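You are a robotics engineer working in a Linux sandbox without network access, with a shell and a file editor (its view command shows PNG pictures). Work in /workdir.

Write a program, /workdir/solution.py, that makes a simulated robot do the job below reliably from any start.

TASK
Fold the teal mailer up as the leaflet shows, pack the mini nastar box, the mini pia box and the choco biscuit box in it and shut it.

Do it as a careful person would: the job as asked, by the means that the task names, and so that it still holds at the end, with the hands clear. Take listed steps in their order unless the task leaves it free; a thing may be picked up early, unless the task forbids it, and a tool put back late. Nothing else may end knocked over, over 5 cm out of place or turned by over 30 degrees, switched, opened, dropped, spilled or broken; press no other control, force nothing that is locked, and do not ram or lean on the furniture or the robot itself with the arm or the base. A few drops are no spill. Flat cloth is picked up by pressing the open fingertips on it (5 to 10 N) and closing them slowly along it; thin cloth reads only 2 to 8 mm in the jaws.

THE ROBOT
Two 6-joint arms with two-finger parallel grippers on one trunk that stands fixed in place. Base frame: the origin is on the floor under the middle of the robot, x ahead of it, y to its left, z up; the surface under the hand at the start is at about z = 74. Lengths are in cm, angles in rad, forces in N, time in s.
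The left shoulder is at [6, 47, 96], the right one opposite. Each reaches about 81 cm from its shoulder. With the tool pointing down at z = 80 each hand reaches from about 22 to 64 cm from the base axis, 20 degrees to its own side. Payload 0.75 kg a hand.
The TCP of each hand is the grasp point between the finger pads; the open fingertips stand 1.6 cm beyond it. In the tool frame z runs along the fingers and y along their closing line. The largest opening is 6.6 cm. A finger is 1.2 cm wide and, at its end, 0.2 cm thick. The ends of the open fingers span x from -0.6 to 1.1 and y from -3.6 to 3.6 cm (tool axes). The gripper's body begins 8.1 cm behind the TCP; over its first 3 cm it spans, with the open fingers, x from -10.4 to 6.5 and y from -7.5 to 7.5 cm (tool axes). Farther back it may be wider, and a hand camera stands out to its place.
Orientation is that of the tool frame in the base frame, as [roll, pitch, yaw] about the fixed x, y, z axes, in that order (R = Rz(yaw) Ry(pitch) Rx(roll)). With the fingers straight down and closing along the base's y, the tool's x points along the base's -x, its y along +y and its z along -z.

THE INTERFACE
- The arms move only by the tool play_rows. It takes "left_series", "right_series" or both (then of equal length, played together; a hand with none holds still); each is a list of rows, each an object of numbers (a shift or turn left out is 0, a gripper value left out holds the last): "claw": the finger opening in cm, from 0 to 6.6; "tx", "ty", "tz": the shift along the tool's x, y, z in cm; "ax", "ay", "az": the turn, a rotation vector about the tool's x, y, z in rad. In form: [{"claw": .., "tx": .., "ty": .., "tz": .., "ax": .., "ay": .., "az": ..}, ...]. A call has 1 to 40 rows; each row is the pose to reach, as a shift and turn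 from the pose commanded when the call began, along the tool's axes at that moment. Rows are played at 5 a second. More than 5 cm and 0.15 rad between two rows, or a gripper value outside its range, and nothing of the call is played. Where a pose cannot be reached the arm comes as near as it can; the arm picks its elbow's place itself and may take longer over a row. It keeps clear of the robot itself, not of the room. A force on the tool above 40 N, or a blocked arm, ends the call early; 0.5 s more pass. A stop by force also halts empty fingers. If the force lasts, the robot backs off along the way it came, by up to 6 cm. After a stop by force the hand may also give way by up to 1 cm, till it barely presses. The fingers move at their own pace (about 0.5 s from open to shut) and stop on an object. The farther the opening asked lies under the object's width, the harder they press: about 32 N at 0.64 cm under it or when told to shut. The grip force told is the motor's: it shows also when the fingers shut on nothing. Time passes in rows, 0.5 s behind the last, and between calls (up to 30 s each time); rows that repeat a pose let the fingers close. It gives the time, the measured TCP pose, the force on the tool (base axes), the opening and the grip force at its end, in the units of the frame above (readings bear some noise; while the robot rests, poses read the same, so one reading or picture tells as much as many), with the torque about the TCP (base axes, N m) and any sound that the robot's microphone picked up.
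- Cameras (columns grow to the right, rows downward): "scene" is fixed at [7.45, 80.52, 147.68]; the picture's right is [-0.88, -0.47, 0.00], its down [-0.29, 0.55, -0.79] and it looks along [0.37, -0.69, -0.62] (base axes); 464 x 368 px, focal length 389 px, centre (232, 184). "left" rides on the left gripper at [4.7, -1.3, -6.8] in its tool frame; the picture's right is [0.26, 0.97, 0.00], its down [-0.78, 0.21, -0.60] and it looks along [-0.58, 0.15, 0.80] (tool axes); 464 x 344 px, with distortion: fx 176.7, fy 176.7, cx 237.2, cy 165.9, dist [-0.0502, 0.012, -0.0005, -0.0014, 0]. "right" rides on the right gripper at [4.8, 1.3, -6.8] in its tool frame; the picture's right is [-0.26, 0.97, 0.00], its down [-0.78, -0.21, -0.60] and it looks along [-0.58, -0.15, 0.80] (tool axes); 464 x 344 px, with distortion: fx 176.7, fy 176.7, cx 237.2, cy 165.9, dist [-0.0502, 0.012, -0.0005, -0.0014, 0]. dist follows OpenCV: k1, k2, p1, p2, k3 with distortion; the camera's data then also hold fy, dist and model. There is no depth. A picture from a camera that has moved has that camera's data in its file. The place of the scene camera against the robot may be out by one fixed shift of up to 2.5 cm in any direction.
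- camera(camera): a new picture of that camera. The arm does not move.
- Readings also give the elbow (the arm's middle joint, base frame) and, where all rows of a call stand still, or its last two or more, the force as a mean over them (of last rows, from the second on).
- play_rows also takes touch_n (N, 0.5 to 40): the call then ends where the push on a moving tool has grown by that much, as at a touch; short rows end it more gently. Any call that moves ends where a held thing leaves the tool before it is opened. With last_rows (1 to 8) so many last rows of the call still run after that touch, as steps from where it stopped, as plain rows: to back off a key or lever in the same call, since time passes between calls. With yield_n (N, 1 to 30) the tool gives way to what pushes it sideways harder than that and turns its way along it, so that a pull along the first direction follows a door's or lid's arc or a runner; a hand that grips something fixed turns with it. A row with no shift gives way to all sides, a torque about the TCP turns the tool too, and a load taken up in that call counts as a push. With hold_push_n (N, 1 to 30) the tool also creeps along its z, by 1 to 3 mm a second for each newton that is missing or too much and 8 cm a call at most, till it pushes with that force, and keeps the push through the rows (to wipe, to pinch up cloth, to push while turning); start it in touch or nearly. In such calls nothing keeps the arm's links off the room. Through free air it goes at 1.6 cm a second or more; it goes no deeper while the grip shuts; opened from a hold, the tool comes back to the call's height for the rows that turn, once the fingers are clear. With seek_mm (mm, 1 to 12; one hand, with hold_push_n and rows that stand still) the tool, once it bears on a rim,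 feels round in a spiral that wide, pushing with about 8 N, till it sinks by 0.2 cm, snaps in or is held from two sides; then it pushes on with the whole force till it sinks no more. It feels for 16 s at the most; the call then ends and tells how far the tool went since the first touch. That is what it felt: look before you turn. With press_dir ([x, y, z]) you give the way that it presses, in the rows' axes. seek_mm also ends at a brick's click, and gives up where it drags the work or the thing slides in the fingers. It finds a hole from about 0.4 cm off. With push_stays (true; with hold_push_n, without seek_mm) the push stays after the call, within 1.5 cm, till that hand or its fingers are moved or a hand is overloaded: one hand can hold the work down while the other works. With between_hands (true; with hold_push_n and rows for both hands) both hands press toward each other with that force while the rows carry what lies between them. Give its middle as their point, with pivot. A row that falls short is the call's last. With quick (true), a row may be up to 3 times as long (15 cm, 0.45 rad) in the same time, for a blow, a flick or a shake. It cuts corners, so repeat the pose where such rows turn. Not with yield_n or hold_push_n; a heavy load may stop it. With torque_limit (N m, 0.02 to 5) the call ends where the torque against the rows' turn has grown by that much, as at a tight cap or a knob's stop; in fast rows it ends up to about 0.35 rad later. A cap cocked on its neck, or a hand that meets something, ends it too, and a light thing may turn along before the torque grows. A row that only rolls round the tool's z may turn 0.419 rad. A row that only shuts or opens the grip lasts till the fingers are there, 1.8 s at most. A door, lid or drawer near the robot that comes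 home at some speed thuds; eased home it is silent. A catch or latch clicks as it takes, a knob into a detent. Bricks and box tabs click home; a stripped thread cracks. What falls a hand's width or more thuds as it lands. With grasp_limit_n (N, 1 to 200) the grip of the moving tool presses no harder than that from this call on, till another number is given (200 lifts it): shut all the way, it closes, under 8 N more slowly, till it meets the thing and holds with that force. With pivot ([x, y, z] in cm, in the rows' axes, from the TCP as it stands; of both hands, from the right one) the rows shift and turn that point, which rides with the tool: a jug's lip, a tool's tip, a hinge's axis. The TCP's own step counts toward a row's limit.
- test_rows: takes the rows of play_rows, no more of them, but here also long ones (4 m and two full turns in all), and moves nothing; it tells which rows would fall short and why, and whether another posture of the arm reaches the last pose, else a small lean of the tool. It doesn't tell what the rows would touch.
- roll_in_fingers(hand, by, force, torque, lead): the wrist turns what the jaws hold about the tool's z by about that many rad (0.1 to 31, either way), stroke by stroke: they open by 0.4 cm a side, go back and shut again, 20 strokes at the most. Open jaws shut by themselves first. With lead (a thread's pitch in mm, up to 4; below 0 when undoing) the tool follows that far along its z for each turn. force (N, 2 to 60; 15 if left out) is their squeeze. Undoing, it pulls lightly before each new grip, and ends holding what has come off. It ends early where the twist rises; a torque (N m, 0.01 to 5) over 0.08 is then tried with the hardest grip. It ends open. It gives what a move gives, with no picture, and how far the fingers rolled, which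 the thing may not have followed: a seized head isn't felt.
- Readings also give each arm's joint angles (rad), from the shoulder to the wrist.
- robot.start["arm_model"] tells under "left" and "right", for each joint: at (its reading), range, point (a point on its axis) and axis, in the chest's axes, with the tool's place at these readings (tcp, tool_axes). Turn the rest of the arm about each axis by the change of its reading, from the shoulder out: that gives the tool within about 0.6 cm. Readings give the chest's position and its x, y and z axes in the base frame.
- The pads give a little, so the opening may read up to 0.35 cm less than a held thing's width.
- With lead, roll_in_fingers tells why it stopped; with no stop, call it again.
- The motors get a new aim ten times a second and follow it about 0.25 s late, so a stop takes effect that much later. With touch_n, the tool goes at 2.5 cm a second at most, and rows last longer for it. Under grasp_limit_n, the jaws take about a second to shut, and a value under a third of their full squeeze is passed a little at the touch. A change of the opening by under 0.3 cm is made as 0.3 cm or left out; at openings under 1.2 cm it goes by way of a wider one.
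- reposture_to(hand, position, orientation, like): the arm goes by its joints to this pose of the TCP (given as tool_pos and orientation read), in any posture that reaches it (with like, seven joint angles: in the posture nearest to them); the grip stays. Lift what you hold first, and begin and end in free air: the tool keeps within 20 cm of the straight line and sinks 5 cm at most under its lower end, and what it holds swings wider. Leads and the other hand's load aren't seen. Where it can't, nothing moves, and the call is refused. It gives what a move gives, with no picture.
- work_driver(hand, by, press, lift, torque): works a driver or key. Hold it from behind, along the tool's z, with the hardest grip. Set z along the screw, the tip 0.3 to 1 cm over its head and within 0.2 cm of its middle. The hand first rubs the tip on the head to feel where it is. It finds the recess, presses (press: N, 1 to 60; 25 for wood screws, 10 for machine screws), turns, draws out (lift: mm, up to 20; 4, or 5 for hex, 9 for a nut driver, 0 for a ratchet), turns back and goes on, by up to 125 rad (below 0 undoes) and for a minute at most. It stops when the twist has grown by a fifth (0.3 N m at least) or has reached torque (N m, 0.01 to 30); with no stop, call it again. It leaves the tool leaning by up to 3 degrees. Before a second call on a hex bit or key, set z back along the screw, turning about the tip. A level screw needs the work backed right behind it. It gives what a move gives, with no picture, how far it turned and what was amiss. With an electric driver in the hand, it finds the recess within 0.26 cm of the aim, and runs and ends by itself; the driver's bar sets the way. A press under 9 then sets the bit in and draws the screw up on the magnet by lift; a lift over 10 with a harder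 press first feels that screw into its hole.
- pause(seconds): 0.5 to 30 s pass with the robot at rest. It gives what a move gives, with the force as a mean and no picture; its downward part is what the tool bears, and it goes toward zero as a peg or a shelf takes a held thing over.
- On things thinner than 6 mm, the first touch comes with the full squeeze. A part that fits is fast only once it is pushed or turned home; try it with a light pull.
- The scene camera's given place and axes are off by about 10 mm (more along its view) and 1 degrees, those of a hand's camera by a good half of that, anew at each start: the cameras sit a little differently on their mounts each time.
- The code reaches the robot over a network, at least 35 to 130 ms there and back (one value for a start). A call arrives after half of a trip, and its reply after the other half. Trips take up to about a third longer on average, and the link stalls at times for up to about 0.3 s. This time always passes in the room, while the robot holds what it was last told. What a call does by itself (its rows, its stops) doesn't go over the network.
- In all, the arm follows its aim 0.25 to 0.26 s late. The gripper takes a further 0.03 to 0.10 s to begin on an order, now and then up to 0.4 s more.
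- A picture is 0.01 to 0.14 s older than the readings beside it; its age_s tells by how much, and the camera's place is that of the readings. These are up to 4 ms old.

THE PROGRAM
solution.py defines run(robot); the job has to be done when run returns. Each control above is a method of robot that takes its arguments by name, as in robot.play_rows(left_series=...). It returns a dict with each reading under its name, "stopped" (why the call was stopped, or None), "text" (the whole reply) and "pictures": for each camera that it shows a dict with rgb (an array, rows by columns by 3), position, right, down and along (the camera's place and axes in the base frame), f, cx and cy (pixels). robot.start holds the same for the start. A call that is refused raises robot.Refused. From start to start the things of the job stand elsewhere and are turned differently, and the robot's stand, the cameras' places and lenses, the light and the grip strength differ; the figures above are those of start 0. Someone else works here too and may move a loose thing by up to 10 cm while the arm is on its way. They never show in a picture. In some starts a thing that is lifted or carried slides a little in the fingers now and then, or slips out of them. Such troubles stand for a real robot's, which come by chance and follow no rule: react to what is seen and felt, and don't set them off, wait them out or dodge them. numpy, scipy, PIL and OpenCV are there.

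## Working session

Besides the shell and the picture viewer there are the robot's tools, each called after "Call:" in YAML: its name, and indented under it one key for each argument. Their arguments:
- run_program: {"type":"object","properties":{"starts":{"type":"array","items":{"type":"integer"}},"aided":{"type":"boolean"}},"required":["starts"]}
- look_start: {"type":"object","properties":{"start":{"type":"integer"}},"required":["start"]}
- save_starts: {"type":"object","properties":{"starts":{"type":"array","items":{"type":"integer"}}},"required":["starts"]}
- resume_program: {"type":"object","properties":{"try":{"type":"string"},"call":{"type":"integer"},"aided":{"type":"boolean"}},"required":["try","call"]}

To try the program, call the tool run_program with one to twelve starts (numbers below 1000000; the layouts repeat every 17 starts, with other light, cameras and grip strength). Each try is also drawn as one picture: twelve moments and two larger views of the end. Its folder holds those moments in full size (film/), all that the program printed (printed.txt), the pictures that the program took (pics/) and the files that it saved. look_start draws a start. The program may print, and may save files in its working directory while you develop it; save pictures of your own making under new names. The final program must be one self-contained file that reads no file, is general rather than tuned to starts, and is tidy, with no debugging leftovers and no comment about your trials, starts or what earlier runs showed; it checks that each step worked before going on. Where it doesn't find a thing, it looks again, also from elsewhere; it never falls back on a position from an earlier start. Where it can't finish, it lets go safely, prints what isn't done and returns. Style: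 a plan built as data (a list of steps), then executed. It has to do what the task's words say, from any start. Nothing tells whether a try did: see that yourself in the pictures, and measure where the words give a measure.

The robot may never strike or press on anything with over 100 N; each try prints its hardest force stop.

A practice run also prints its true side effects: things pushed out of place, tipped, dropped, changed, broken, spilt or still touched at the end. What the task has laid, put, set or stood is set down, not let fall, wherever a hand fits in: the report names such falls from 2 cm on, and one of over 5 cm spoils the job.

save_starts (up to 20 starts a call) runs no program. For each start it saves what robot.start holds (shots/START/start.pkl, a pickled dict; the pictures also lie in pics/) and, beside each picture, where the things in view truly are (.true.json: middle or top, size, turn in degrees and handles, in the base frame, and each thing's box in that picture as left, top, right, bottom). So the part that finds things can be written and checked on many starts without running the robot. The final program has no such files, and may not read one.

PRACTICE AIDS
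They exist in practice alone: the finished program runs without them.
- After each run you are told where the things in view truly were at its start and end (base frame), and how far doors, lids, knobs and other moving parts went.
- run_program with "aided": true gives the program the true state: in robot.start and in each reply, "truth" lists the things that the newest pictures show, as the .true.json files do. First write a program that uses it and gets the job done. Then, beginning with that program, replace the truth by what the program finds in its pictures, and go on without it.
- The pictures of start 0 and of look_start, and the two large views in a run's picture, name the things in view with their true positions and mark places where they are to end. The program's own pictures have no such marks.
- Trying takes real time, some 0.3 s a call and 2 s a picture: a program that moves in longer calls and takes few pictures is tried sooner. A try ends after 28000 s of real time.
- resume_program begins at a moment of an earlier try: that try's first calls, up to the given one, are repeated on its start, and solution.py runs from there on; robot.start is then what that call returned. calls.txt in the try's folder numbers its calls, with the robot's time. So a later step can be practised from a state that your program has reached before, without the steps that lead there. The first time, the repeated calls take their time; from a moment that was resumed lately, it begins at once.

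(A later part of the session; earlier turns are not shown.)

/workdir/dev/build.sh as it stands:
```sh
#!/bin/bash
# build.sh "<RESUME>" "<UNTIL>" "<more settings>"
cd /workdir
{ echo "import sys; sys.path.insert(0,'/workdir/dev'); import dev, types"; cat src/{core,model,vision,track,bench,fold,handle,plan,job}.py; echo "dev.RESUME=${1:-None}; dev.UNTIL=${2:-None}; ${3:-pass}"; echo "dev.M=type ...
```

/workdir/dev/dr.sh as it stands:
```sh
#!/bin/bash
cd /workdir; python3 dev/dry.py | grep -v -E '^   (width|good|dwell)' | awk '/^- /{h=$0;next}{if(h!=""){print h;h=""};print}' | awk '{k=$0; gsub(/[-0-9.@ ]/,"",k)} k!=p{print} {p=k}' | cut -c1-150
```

```bash
cd /workdir && cat src/fold.py
```

```text
FRONT_GRIP = {       # angle of the front wall: the finger's distance from the hinge, lean, opening
    50: (6.2, 8, 3), 75: (5.1, 8, 3), 90: (4.9, 12, 3), 130: (5.7, 16, 3), 160: (5.7, 18, 3)}
EAR_BEND = {0: 42, 20: 34, 45: 18, 68: -5, 84: -32}     # angle of the back wall: that of the ear by which it is raised
TAB_GRIP = {         # side of the camera; the finger's distance from the hinge; angle of the tab: its v, azimuth, elevation
    'back ear': (-1, 3.5, {-40: (8.0, 14, 30), 0: (7.5, 12, 32), 90: (7.5, 12, 30), 134: (7.95, -3, 25)}),
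    'front ear': (1, 3.5, {-30: (-8.5, -25, 70), 10: (-8.0, 0, 55)}),
    'wing': (1, 5.0, {0: (16.2, 12, 15), 90: (16.4, 12, 15), 134: (16.4, 0, 15)})}
ROLL_GRIP = {        # angle of the inner wall to the outer: the finger's distance from the hinge, tilt, slack, push in and down
    62: (1.8, 24, 1.2, 3, 0), 100: (2.3, 24, 1, 4, 4), 122: (2.8, 18, 0.3, 2, 4), 145: (3.6, 8, 0, 0, 3),
    156: (5.9, -5, 0, 0, 0), 180: (5.5, -5, 0, 0, -1)}
LID_GRIP = {         # angle of the lid: the finger's u, its distance from the hinge and from the card, azimuth, elevation
    -40: (4.2, 5, 1, 14, 14), -20: (3, 7.5, 0.9, 18, 16), 20: (1, 8, 0.4, 22, 20), 70: (0, 8, 0.4, 5, 45)}
SHUT, AJAR = {'lid': 91, 'flap': 89}, [{'lid': 77, 'flap': 101}, {'lid': 60, 'flap': 112}, {'lid': 50, 'flap': 78}]
KEEP = 0.59          # part of a fold that stays after it was held for some seconds
MORE = 4             # degrees by which each new try folds farther
SPRING = 0.25        # N cm by which a wall's crease resists, for each degree of the fold


def tag(aim, angles):  #DEV
    aim.angles = angles  #DEV
    return aim  #DEV


class Folding:
    """The moves that fold the mailer."""

    def reach(self, hand, aim, back=0.0, up=5.0):
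        """Swing to a place clear of the aim and come to it in a straight line."""
        self.rig.swing(hand, aim.but(UP * up, back))
        self.rig.go(hand, aim, step=1.5)
        self.rig.learn(hand)

    def leave(self, hand, back=0.0, up=5.0):
        aim = self.rig.arms[hand].aim.but(push=(0, 0, 0))
        self.rig.go(hand, aim, aim.but(UP * up, back), step=2, rest=0)

    def hold(self, hand, u, v, azimuth=0, force=22, elevation=57, roll=90, claw=OPEN, against=(0, 0)):
        """Press the blank on the table with the fingertips, leaning against the push that is to come."""
        for ease in range(5):
            tip = (u + 0.7 * ease * SIDE[hand], v, CARD + 0.5 * cosd(elevation))
            aim = self.box.side_aim(hand, tip, azimuth - 3 * ease, max(elevation - 2 * ease, 46), roll, claw, centred=True)
            if self.rig.arms[hand].can(aim.but(9 * UP), aim.but(push=self.box.R @ [*against, -force])):
                break
        if ease: dev.log('   ease', ease)  #DEV
        self.press(hand, aim, force, against)

    def press(self, hand, aim, force, against=(0, 0)):
        self.reach(hand, aim.but(UP), up=8)
        self.rig.go(hand, aim, aim.but(push=-UP * force), aim.but(push=self.box.R @ [*against, -force]), step=0.4, rest=2)

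    def pinch(self, hand, aim, back, up, force=16):
        self.reach(hand, aim, back, up)
        self.rig.grip(hand, 0)
        self.rig.go(hand, aim.but(claw=0, push=-UP * force))

    def pinch_front(self, hand):
        """Hold the box down by its upright front wall."""
        point = folded('front', (SIDE[hand] * 3.5, -9.9, CARD / 2), self.box.angles)
        self.pinch(hand, self.box.side_aim(hand, point, 0, 55, 90, 4, centred=True), 0, 6)

    def pinch_side(self, hand):
        """Hold the box down by a finished side wall, leaning away from the lid."""
        for elevation in (60, 63, 66, 69):
            aim = self.box.aim((SIDE[hand] * 8.45, -1.7, 5.7), heading(-90, elevation), (1, 0, 0), 4, (0, 1, 0), centred=True)
            if self.rig.arms[hand].can(aim, margin=1.5):
                break
        self.pinch(hand, aim, 6, 0)

    def let_go(self, hand):
        arm = self.rig.arms[hand]
        self.rig.go(hand, arm.aim.but(push=(0, 0, 0)))
        height = arm.aim.p[2] - self.box.z
        if arm.aim.claw < 1 and height > 2:
            self.rig.grip(hand, 4, rest=1)
        if self.locked >= {'left inner', 'right inner'}:
            self.leave(hand, back=5, up=2)
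        else:
            self.leave(hand, up=10 - height)

    def pry(self, hand, panel, edge, outward, side, lens, folds, effort):
        """Raise a flat panel by its cut edge.

        One corner of a fingertip presses on the edge and lifts it a little by friction. The finger then rolls
        toward side, so that its other corner gets under the card, and carries the panel up."""
        box, rig = self.box, self.rig
        edge, outward, side = np.array([*edge, 0.05]), np.array([*outward, 0]), np.array([*side, 0])
        top = sum(folds.values())
        self.outcome = {name: KEEP * fold for name, fold in folds.items()}

        def at(corner, roll=0, twist=10, depth=0.0, push=(0, 0, 0)):
            up, along = UP * cosd(roll) + side * sind(roll), side * cosd(roll) - UP * sind(roll)
            wrist, inward = outward * cosd(83) + up * sind(83), up * cosd(83) - outward * sind(83)
            tip = corner + 0.5 * (along * cosd(twist) - inward * sind(twist)) - depth * unit(up + 0.27 * outward)
            return box.aim(tip, wrist, inward * cosd(twist) + along * sind(twist), OPEN, lens * side, push)

        def on(angle, roll=26, twist=-10):
            angles = {name: fold * angle / top for name, fold in folds.items()}
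            press, lift, depth = lookup({0: (9, 0, 0), 14: (9, 0.45, 0), 25: (5, 0.6, 0.3), 45: (0, 1, 0.8)}, angle)
            normal = panel_pose(panel, angles)[0][:, 2]
            return tag(at(folded(panel, edge, angles), roll, twist, depth, effort * lift * normal - press * outward), angles)

        hook = np.degrees(0.9 / (edge - [*PANELS[panel][1], 0]).dot(outward))
        self.reach(hand, at(edge + outward + 1.15 * UP))
        rig.go(hand, at(edge + 0.6 * outward, push=-2 * UP), at(edge, push=-9 * outward - 2 * UP), step=0.3)
        rig.go(hand, on(hook, 0, 10), on(hook, twist=10), on(hook), *map(on, span(hook, top, 6)), step=0.6)
        rig.wait(5)
        dev.peek(hand, 'pried')  #DEV
        free = [on(angle).but(box.R @ outward, push=(0, 0, 0)) for angle in span(top, KEEP * top - 8, 12)]
        rig.go(hand, *free, step=1.5)
        self.leave(hand, up=5)

    def swing_front(self, hand, top):
        """Bring one finger behind the raised edge of the front wall and swing the wall in."""
        box, rig, s = self.box, self.rig, SIDE[hand]
        start, top = box.angles['front'], top + MORE * self.extra
        self.outcome = {'front': KEEP * top, 'left front ear': -15, 'right front ear': -15}

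        def on(angle, gap=0.0, load=1.0):
            radius, lean, claw = lookup(FRONT_GRIP, angle)
            R = panel_pose('front', {'front': angle})[0]
            gap += 0.1 + 1.2 * max(0, sind(75 - angle))
            tip = folded('front', (s * 3, -WALL_V - radius, -gap), {'front': angle})
            tip[2] = max(tip[2], 0.5)
            push = R[:, 2] * load * SPRING * max(0, min(angle, 2.4 * (angle - start))) / radius
            wrist = np.array([s * 0.12, -sind(lean), cosd(lean)])
            push[2] = min(push[2], 0)
            return tag(box.aim(tip, wrist, (0, 1, 0), claw, (s, 0, 0), push), {'front': max(angle, box.angles['front'])})

        first = on(start, 0.5)
        self.reach(hand, first.but(box.R @ [0, -1.8, 0]), up=5)
        dev.peek(hand, 'under')  #DEV
        rig.go(hand, first, *map(on, span(start, top, 8)))
        rig.dwell(hand)
        dev.peek(hand, 'up')  #DEV
        box.angles.update(self.outcome)  #DEV
        rig.go(hand, *[on(a, load=0) for a in span(top, top * KEEP - 18, 10)], step=1.5)
        self.leave(hand, up=5)

    def raise_back(self, hand, top):
        """Take the raised ear, swing the back wall up by it and leave the ear in line with the wall."""
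        box, rig, ear = self.box, self.rig, hand + ' back ear'
        start, v = box.angles['back'], 10.2
        self.outcome = {'back': KEEP * top, ear: 0}

        def on(wall, claw=0.0, load=0.0, bend=None):
            bend = np.interp(wall, list(EAR_BEND), list(EAR_BEND.values())) if bend is None else bend
            push = panel_pose('back', {'back': wall})[0][:, 2] * load * SPRING * min(wall, 2.4 * (wall - start)) / (v - WALL_V)
            return self.pinched(hand, ear, (EAR_U + 1.7, v), 18, -1, {'back': wall, ear: bend}, claw, push)

        self.scoop(hand, ear, (12.86, v + 0.6), on(start))
        dev.peek(hand, 'held')  #DEV
        rig.go(hand, *[on(a, load=1) for a in span(start, top, 6)])
        rig.wait(4)
        dev.peek(hand, 'up')  #DEV
        rest = KEEP * top + 5
        rig.go(hand, *[on(top + f * (rest - top), bend=np.interp(f, [0, 0.5, 1], [-32, 0, 6])) for f in span(0, 1, 0.15)])
        rig.grip(hand, 3.5, rest=1)
        self.leave(hand, back=8, up=0)

    def scoop(self, hand, panel, edge, aim):
        """Slip one finger under the raised edge of a panel and shut the fingers on it at the aim."""
        box, s = self.box, SIDE[hand]
        above, out = aim.R[:, 1] * np.sign(aim.R[2, 1]), box.R @ [s, 0, 0]
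        tip = box.world(folded(panel, (s * edge[0], edge[1], 0), box.angles)) + 1.7 * aim.R[:, 2] - 0.8 * above
        under = Aim([*tip[:2], max(tip[2], box.z + 0.7)] + 2.5 * above, aim.R, 5)
        self.reach(hand, under.but(3 * out + 0.9 * UP))
        self.rig.go(hand, under.but(2.4 * out), under, aim.but(claw=1.5), step=0.6)
        dev.peek(hand, 'under')  #DEV
        self.rig.grip(hand, 0)

    def pinched(self, hand, panel, point, rise, lens, angles, claw=0.0, push=(0, 0, 0)):
        """The aim that has the point of a panel between the fingertips, the wrist in the panel's plane."""
        angles = {**self.box.angles, **angles}
        u, along, normal = panel_pose(panel, angles)[0].T
        wrist = SIDE[hand] * u * cosd(rise) + along * sind(rise)
        middle = folded(panel, (SIDE[hand] * point[0], point[1], CARD / 2), angles)
        return tag(self.box.aim(middle, wrist, normal, claw, lens * along, push, centred=True), angles)

    def crease_back(self, hand, top, lid):
        """Take the lid by its edge, bend it back and with it fold the back wall far over."""
        box, rig = self.box, self.rig
        start, first, top = box.angles['back'], box.angles['lid'], top + MORE * self.extra
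        self.outcome = {'back': KEEP * top, 'lid': KEEP * lid + 3, 'left back ear': -36, 'right back ear': -36}

        def on(wall, bend, claw=0.0, load=0.0):
            moment = SPRING * (min(wall, 2.4 * (wall - start)) + min(-bend, 2.4 * (first - bend)))
            down = np.interp(wall, [start, max(start + 10, 85), 156], [0, 6, 11])
            push = np.array([0, -max(0, moment / WALL_H + down * cosd(wall)) / max(sind(wall), 0.7), -down])
            return self.pinched(hand, 'lid', (6.5, LID_V + 3), 15, -1, {'back': wall, 'lid': bend}, claw, load * push)

        self.reach(hand, on(start, first, 5), back=10, up=0)
        rig.grip(hand, 0)
        dev.peek(hand, 'held')  #DEV
        rig.go(hand, *[on(a, np.interp(a, [100, top - 5], [first, lid]), load=1) for a in span(start, top, 6)])
        rig.dwell(hand)
        dev.peek(hand, 'over')  #DEV
        rig.go(hand, *[on(top + f * (97 - top), lid + f * (self.outcome['lid'] - lid)) for f in span(0, 1, 0.1)])
        rig.grip(hand, 4, rest=1)
        self.leave(hand, back=10, up=0)

    def crease_tab(self, hand, kind, top):
        """Fold an ear or a wing in and squeeze it toward the panel it hangs on, the other finger behind that."""
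        box, rig, s, panel = self.box, self.rig, SIDE[hand], f'{hand} {kind}'
        parent, (hinge, _) = PANELS[panel][:2]
        lens, lever, grips = TAB_GRIP[kind]
        leaning = box.angles[parent], 100 if parent == 'back' else box.angles[parent]

        def on(angle, reach, force=0.0, gap=0.0):
            v, azimuth, elevation = lookup(grips, angle)
            slack = 0.56 * gap + np.interp(angle, [98, 110], [0.9, 0])
            angles = {**box.angles, panel: angle, parent: np.interp(angle, [90, 134], leaning)}
            behind = -panel_pose(parent, angles)[0][:, 2]
            tip = folded(panel, (hinge + s * reach, v, -gap), angles)
            claw = (folded(parent, (0, v, 0), angles) - tip) @ behind + slack
            push = force * panel_pose(panel, {**angles, panel: min(angle, 85)})[0][:, 2]
            return tag(box.aim(tip, heading(azimuth, elevation) * [s, 1, 1], behind, max(claw, 0), UP * lens, push), {panel: max(angle, box.angles[panel])})

        start, top = min(box.angles[panel], 70), top + MORE * self.extra
        self.outcome = {panel: KEEP * top, parent: box.angles[parent] + (parent != 'front')}
        first = on(start, min(lever - 0.2, 4), gap=2.0)
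        self.rig.swing(hand, first.but(UP, back=7))
        rig.go(hand, tag(first, None), step=1.5)
        levers = [min(lever, 4), lever]
        rig.go(hand, *[on(a, np.interp(a, [10, 50], levers), force=np.clip((a - start) / 6, 0, 4)) for a in span(start, 90, 9)],
               on(98, lever, force=4), on(110, lever, force=4), on(134, max(lever, 4.4), force=3), on(140, lever / 2 + 2.25))
        dev.peek(hand, 'in')  #DEV
        rig.go(hand, on(top, 3.3), rest=3)
        rig.wait(5)
        dev.peek(hand, 'down')  #DEV
        box.angles.update(self.outcome)  #DEV
        rig.go(hand, *[on(a, 3.3) for a in span(top, top * KEEP - 20, 12)])
        self.leave(hand, back=7, up=1)

    def raise_side(self, hand):
        """Take the side wall by its raised end and stand it up."""
        box, rig, v = self.box, self.rig, -2.5
        outer, top, inner = (f'{hand} {part}' for part in ('outer', 'top', 'inner'))
        start, first = box.angles[outer], box.angles[top] + box.angles[inner]
        self.outcome = {outer: KEEP * 90, top: 5, inner: 18}

        def on(wall):
            bend = np.interp(wall, [start, start + 20, 90], [max(first, 42 - start), 30, 12])
            return self.pinched(hand, inner, (END_U - 1.8, v), 0, -1, {outer: wall, top: bend / 4, inner: bend * 3 / 4})

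        self.scoop(hand, inner, (END_U, v), on(start))
        rig.go(hand, *map(on, span(start, 91, 6)))
        rig.wait(5)
        dev.peek(hand, 'up')  #DEV
        box.angles.update(self.outcome)  #DEV
        rig.go(hand, *map(on, span(91, KEEP * 90, 8)))
        rig.grip(hand, 3.5, rest=1)
        self.leave(hand, back=4, up=0)

    def roll_side(self, hand):
        """One finger keeps the outer wall up while the other rolls the inner wall over and down until its tab clicks in.

        That finger begins near the top, or else only one of the two creases there would give."""
        box, rig, s = self.box, self.rig, SIDE[hand]
        outer, top, inner = (f'{hand} {part}' for part in ('outer', 'top', 'inner'))
        clicks, wall, start = rig.clicks, box.angles[outer], box.angles[top] + box.angles[inner]
        self.outcome, self.otherwise = {outer: 90, top: 90, inner: 90}, [{outer: 52, top: 54, inner: 62}]

        def on(angle, wall=90):
            reach, tilt, slack, inward, down = lookup(ROLL_GRIP, angle)
            point, upper = (s * (INNER_U + reach), -0.4, 0), min(0.6 * angle, 85)
            angles = {outer: wall, top: upper, inner: angle - upper}
            claw = (SIDE_U + 0.15 + slack - s * folded(inner, point, {**angles, outer: 90})[0]) / cosd(tilt)
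            tilt += 90 - wall
            across, wrist = (s * cosd(tilt), 0, -sind(tilt)), (s * sind(tilt), -sind(12), cosd(tilt))
            return tag(box.aim(folded(inner, point, angles), wrist, across, claw, (0, -1, 0), (-s * inward, 0, -down)), angles)

        if start < 70:
            start = 62
            self.reach(hand, on(start).but(box.R @ [14 * s, 0, 0], push=(0, 0, 0)), up=3)
            rig.go(hand, on(start))
        else:
            start = np.clip(start, 115, 140)
            self.reach(hand, on(start, wall).but(back=0.5, claw=OPEN, push=(0, 0, 0)), back=7, up=0)
            dev.peek(hand, 'astride')  #DEV
            rig.go(hand, *[on(start, a) for a in span(min(wall, 89), 90, 6)])
        rig.go(hand, *map(on, span(start, 145, 6)))
        rig.wait(4)
        dev.peek(hand, 'dwelt')  #DEV
        rig.go(hand, on(150), on(156))
        dev.peek(hand, 'rolled')  #DEV
        aim = on(180).but(claw=0)
        rig.go(hand, aim, rest=5, grasp_limit_n=200)
        dev.peek(hand, 'squeezed')  #DEV
        for squeeze in (4, 7, 11):
            rig.go(hand, aim, rest=4, grasp_limit_n=squeeze)
            rig.go(hand, aim.but(-0.6 * UP, push=-(4 + 2 * squeeze) * UP), rest=4)
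            dev.peek(hand, 'pulled')  #DEV
            if rig.clicks > clicks:
                break
            rig.go(hand, aim.but(-UP, claw=1.5), rest=2)
            rig.go(hand, aim.but(0.6 * UP, claw=1.5), aim.but(claw=1.5))
        rig.go(hand, rig.arms[hand].aim.but(push=(0, 0, 0)))
        box.angles.update(self.outcome)  #DEV
        rig.grip(hand, 3)
        self.leave(hand, up=9)
        self.flatten_side(hand, 18 if rig.clicks > clicks else 28)

    def flatten_side(self, hand, force):
        """Press the top of a rolled side wall flat with one finger, the other one behind the wall."""
        rig, out = self.rig, self.box.R @ [SIDE[hand], 0, 0]
        behind, on_top = (self.box.side_aim(hand, (SIDE[hand] * 8.9, -0.4, 4), 0, 18, 0, claw) for claw in (5.5, 3.2))
        self.reach(hand, behind.but(8 * out), up=7)
        rig.go(hand, behind)
        dev.peek(hand, 'behind')  #DEV
        rig.go(hand, on_top, on_top.but(push=-force * UP), rest=15)
        dev.peek(hand, 'flat')  #DEV
        rig.go(hand, on_top, behind, behind.but(8 * out))

    def end_is_up(self, hand):
        return folded(hand + ' inner', (SIDE[hand] * END_U, 0, 0), self.box.angles)[2] > 1.4

    def is_locked(self, hand):
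        return hand + ' inner' in self.locked

    def hold_side(self, hand):
        """Hold the box down by the top of a side wall.

        The lower finger first nudges the box along, so that the upper one bears on the wall and yet clears the lid's wing."""
        rig, out = self.rig, self.box.R @ [SIDE[hand], 0, 0]
        aim = self.box.side_aim(hand, (SIDE[hand] * 7.8, -1.2, 5.4), 0, 18, 0, 2.3)
        self.reach(hand, aim.but(3.5 * out + UP), up=7)
        rig.go(hand, aim.but(UP), aim, aim.but(push=-22 * UP), step=0.4, rest=2)
        self.box.pose[:2] -= out[:2]

    def crease_flap(self, hand, top):
        """Take the tuck flap by its side edge, raise the lid by it if that leans far over, and roll it toward the lid."""
        box, rig = self.box, self.rig

        def on(lid, flap, claw=0.0):
            return self.pinched(hand, 'flap', (5.7, FLAP_V + 3.5), 0, 1, {'lid': lid, 'flap': flap}, claw)

        first, start, top = box.angles['lid'], box.angles['flap'], top + MORE * self.extra
        lid, rest, kept = min(first, -15), min(first, 15), max(KEEP * top, min(start, 80))
        self.reach(hand, on(first, start, 4.5), back=7, up=0)
        self.outcome = {'lid': rest, 'flap': kept + 1}
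        rig.grip(hand, 0)
        dev.peek(hand, 'held')  #DEV
        rig.go(hand, *[on(a, start) for a in span(first, lid, 5)], *[on(lid, a) for a in span(start, top, 6)])
        rig.wait(5)
        dev.peek(hand, 'over')  #DEV
        box.angles.update(self.outcome)  #DEV
        rig.go(hand, *[on(lid, a) for a in span(top, kept, 8)], *[on(a, kept) for a in span(lid, rest, 5)])
        rig.grip(hand, 2.5, rest=1)
        self.leave(hand, back=10, up=0)

    def tip_lid(self, hand, top):
        """Push the lid forward from behind until it stays leaning over the box."""
        box, rig, s = self.box, self.rig, SIDE[hand]

        def on(angle, gap=0.0):
            angles = {**box.angles, 'lid': angle}
            u, lever, width, *grip = lookup(LID_GRIP, angle)
            tip = folded('lid', (s * u, LID_V + lever, -gap - width), angles)
            push = panel_pose('lid', angles)[0][:, 2] * max(0, SPRING * angle / lever) * (gap == 0)
            return tag(box.side_aim(hand, tip, *grip, 0, 0, push), {'lid': max(angle, box.angles['lid'])})

        start, top = box.angles['lid'], top + MORE * self.extra
        self.outcome = {'lid': 0.48 * top}
        self.reach(hand, on(start, 1.5), back=7, up=0)
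        rig.go(hand, *map(on, span(start, top, 6)))
        rig.wait(5)
        dev.peek(hand, 'over')  #DEV
        box.angles.update(self.outcome)  #DEV
        rig.go(hand, *map(on, span(top, KEEP * top - 5, 8)), on(KEEP * top - 5, 1.5))
        self.leave(hand, back=7, up=0)

    def tuck(self, hand, top):
        """Straddle the ridge of lid and flap, squeeze the flap in and steer it down behind the front wall."""
        box, rig, s = self.box, self.rig, SIDE[hand]
        reach, lid, flap = 3.6, box.angles['lid'], box.angles['flap']

        def on(lid, flap, push=0.0):
            angles = {**box.angles, 'lid': lid, 'flap': flap}
            on_lid = folded('lid', (s, FLAP_V - reach, -0.05), angles)
            across = folded('flap', (s, FLAP_V + reach, -0.05), angles) - on_lid
            wrist = unit(np.cross(across, (1, 0, 0))) + [lean * s, 0, 0]
            return tag(box.aim(on_lid, wrist, across, np.linalg.norm(across), (s, 0, 0), -push * UP), angles)

        for lean in (0.3, 0.4, 0.5, 0.65, 0.8):
            if rig.arms[hand].can(on(lid, flap).but(3 * UP, back=1), on(lid, flap)):
                break
        dev.log('   lean', lean)  #DEV
        self.reach(hand, on(lid, flap).but(back=1, claw=OPEN), up=3)
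        self.outcome, self.otherwise = SHUT, AJAR
        rig.go(hand, on(lid, flap).but(claw=OPEN))
        rig.trim(hand)
        dev.peek(hand, 'above')  #DEV
        top += MORE * self.extra
        if dev.FAIL and not self.extra: top = dev.FAIL  #DEV
        rig.go(hand, *[on(lid, a) for a in span(flap, top, 6)], rest=3)
        dev.peek(hand, 'bent')  #DEV
        rig.go(hand, *[on(a, top, push=2) for a in span(lid, 54, 3)], rest=2)
        dev.peek(hand, 'in')  #DEV
        box.angles.update(self.outcome)  #DEV
        rig.go(hand, on(56, 116, 3), on(59, 104, 3), self.on_lid(hand, 63, 4), step=0.5)
        self.lower_lid(hand, 63)

    def on_lid(self, hand, angle, push):
        s = SIDE[hand]
        tip = folded('lid', (s, FLAP_V - 3.6, -0.05), {**self.box.angles, 'lid': angle})
        return self.box.aim(tip, (0.3 * s, np.interp(angle, [55, 90], [-0.35, -0.15]), 1), (0, -1, 0), 6, (s, 0, 0), -push * UP)

    def lower_lid(self, hand, start):
        """Push the lid down from this angle. Returns whether the finger felt it come to rest level with the walls."""
        rig, arm = self.rig, self.rig.arms[hand]
        rig.go(hand, *[self.on_lid(hand, a, 6) for a in span(min(start, 89), 90, 14)], step=0.5)
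        dev.peek(hand, 'down')  #DEV
        rig.go(hand, self.on_lid(hand, 90, 18), rest=4)
        dev.peek(hand, 'pressed')  #DEV
        level = rig.bearing(hand) > 10 and abs(arm.tip(arm.q)[0][2] - arm.aim.p[2]) < 0.8
        rig.wait(4)
        self.leave(hand, up=8)
        return level

    def press_lid(self, hand):
        """Press the lid home, its flap being in the box, and give it time to spring back."""
        start = self.box.angles['lid']
        self.reach(hand, self.on_lid(hand, min(start, 80), 0).but(UP), up=4)
        self.outcome, self.otherwise = SHUT, AJAR
        self.pressed_home = self.lower_lid(hand, start)
        self.rig.wait(10)

    def is_shut(self):
        return self.pressed_home and not self.holding and self.box.angles['lid'] > 85
```

```bash
cd /workdir && dev/build.sh && timeout 550 dev/dr.sh | tail -30; python3 dev/final.py
```

```text
   CLOSE r [ 8.5 -0.4  1. ] 7 body-lid:0.3@4 body-right inner:0.1@0 body-right wing:0.4@4
   CLOSE r [ 8.5 -0.4  2. ] 4 body-right inner:0.1@2
   CLOSE r [ 8.5 -0.4  1.4] 11 body-right inner:0.0@4 body-lid:0.5@6
   CLOSE r [ 8.5 -0.4  1. ] 9 body-lid:0.3@6 body-right inner:0.1@0 body-right wing:0.4@6
   CLOSE r [ 8.5 -0.4  2. ] 4 body-right inner:0.1@2
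   CLOSE r [ 8.5 -0.4  1.4] 13 body-right inner:0.0@6 body-lid:0.5@8
   CLOSE r [ 8.5 -0.4  1. ] 11 body-lid:0.3@8 body-right inner:0.1@0 body-right wing:0.4@8
   CLOSE r [ 8.5 -0.4  2. ] 4 body-right inner:0.1@2
- None pack mini nastar box 
   places [28. 36.  0.] [ 34. -40. 120.] [ 58. -28.  90.]
   carry left [ 28.  36. 180.] 0 (array([ 37.3,  -1. , -90. ]), 2.45) 0
   places [28. 36.  0.] [ 34. -40. 120.] [ 58. -28.  90.]
- None pack mini pia box 
   places None [ 34. -40. 120.] [ 58. -28.  90.]
   carry right [ 34. -40. 120.] 0 (array([ 37.3,  -1. , -90. ]), 2.95) 180
   places None [ 34. -40. 120.] [ 58. -28.  90.]
- None pack choco biscuit box 
   places None None [ 58. -28.  90.]
   carry right [ 58. -28.  90.] 0 (array([ 37.3,  -1. , -90. ]), 4.55) 180
   places None None [ 58. -28.  90.]
- right crease_flap 140 
   CLOSE r [ 5.7 12.7 17.8] 6 other-left outer:0.5@0 other-left top:0.5@0 other-left inner:0.5@0
- right crease_tab wing 158 
   CLOSE r [ 4.4  6.3 11.8] 17 other-left outer:0.5@0 other-left top:0.5@0 other-left inner:0.5@0
- left crease_tab wing 158 
   CLOSE l [-4.4  6.2 11.8] 17 other-right inner:0.5@0
- right tuck 126 
   lean 0.3
- right press_lid 
 dry time 1368.3000000000054
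unused ['run'] lines 1908 long 0
  play {'lines'}
```

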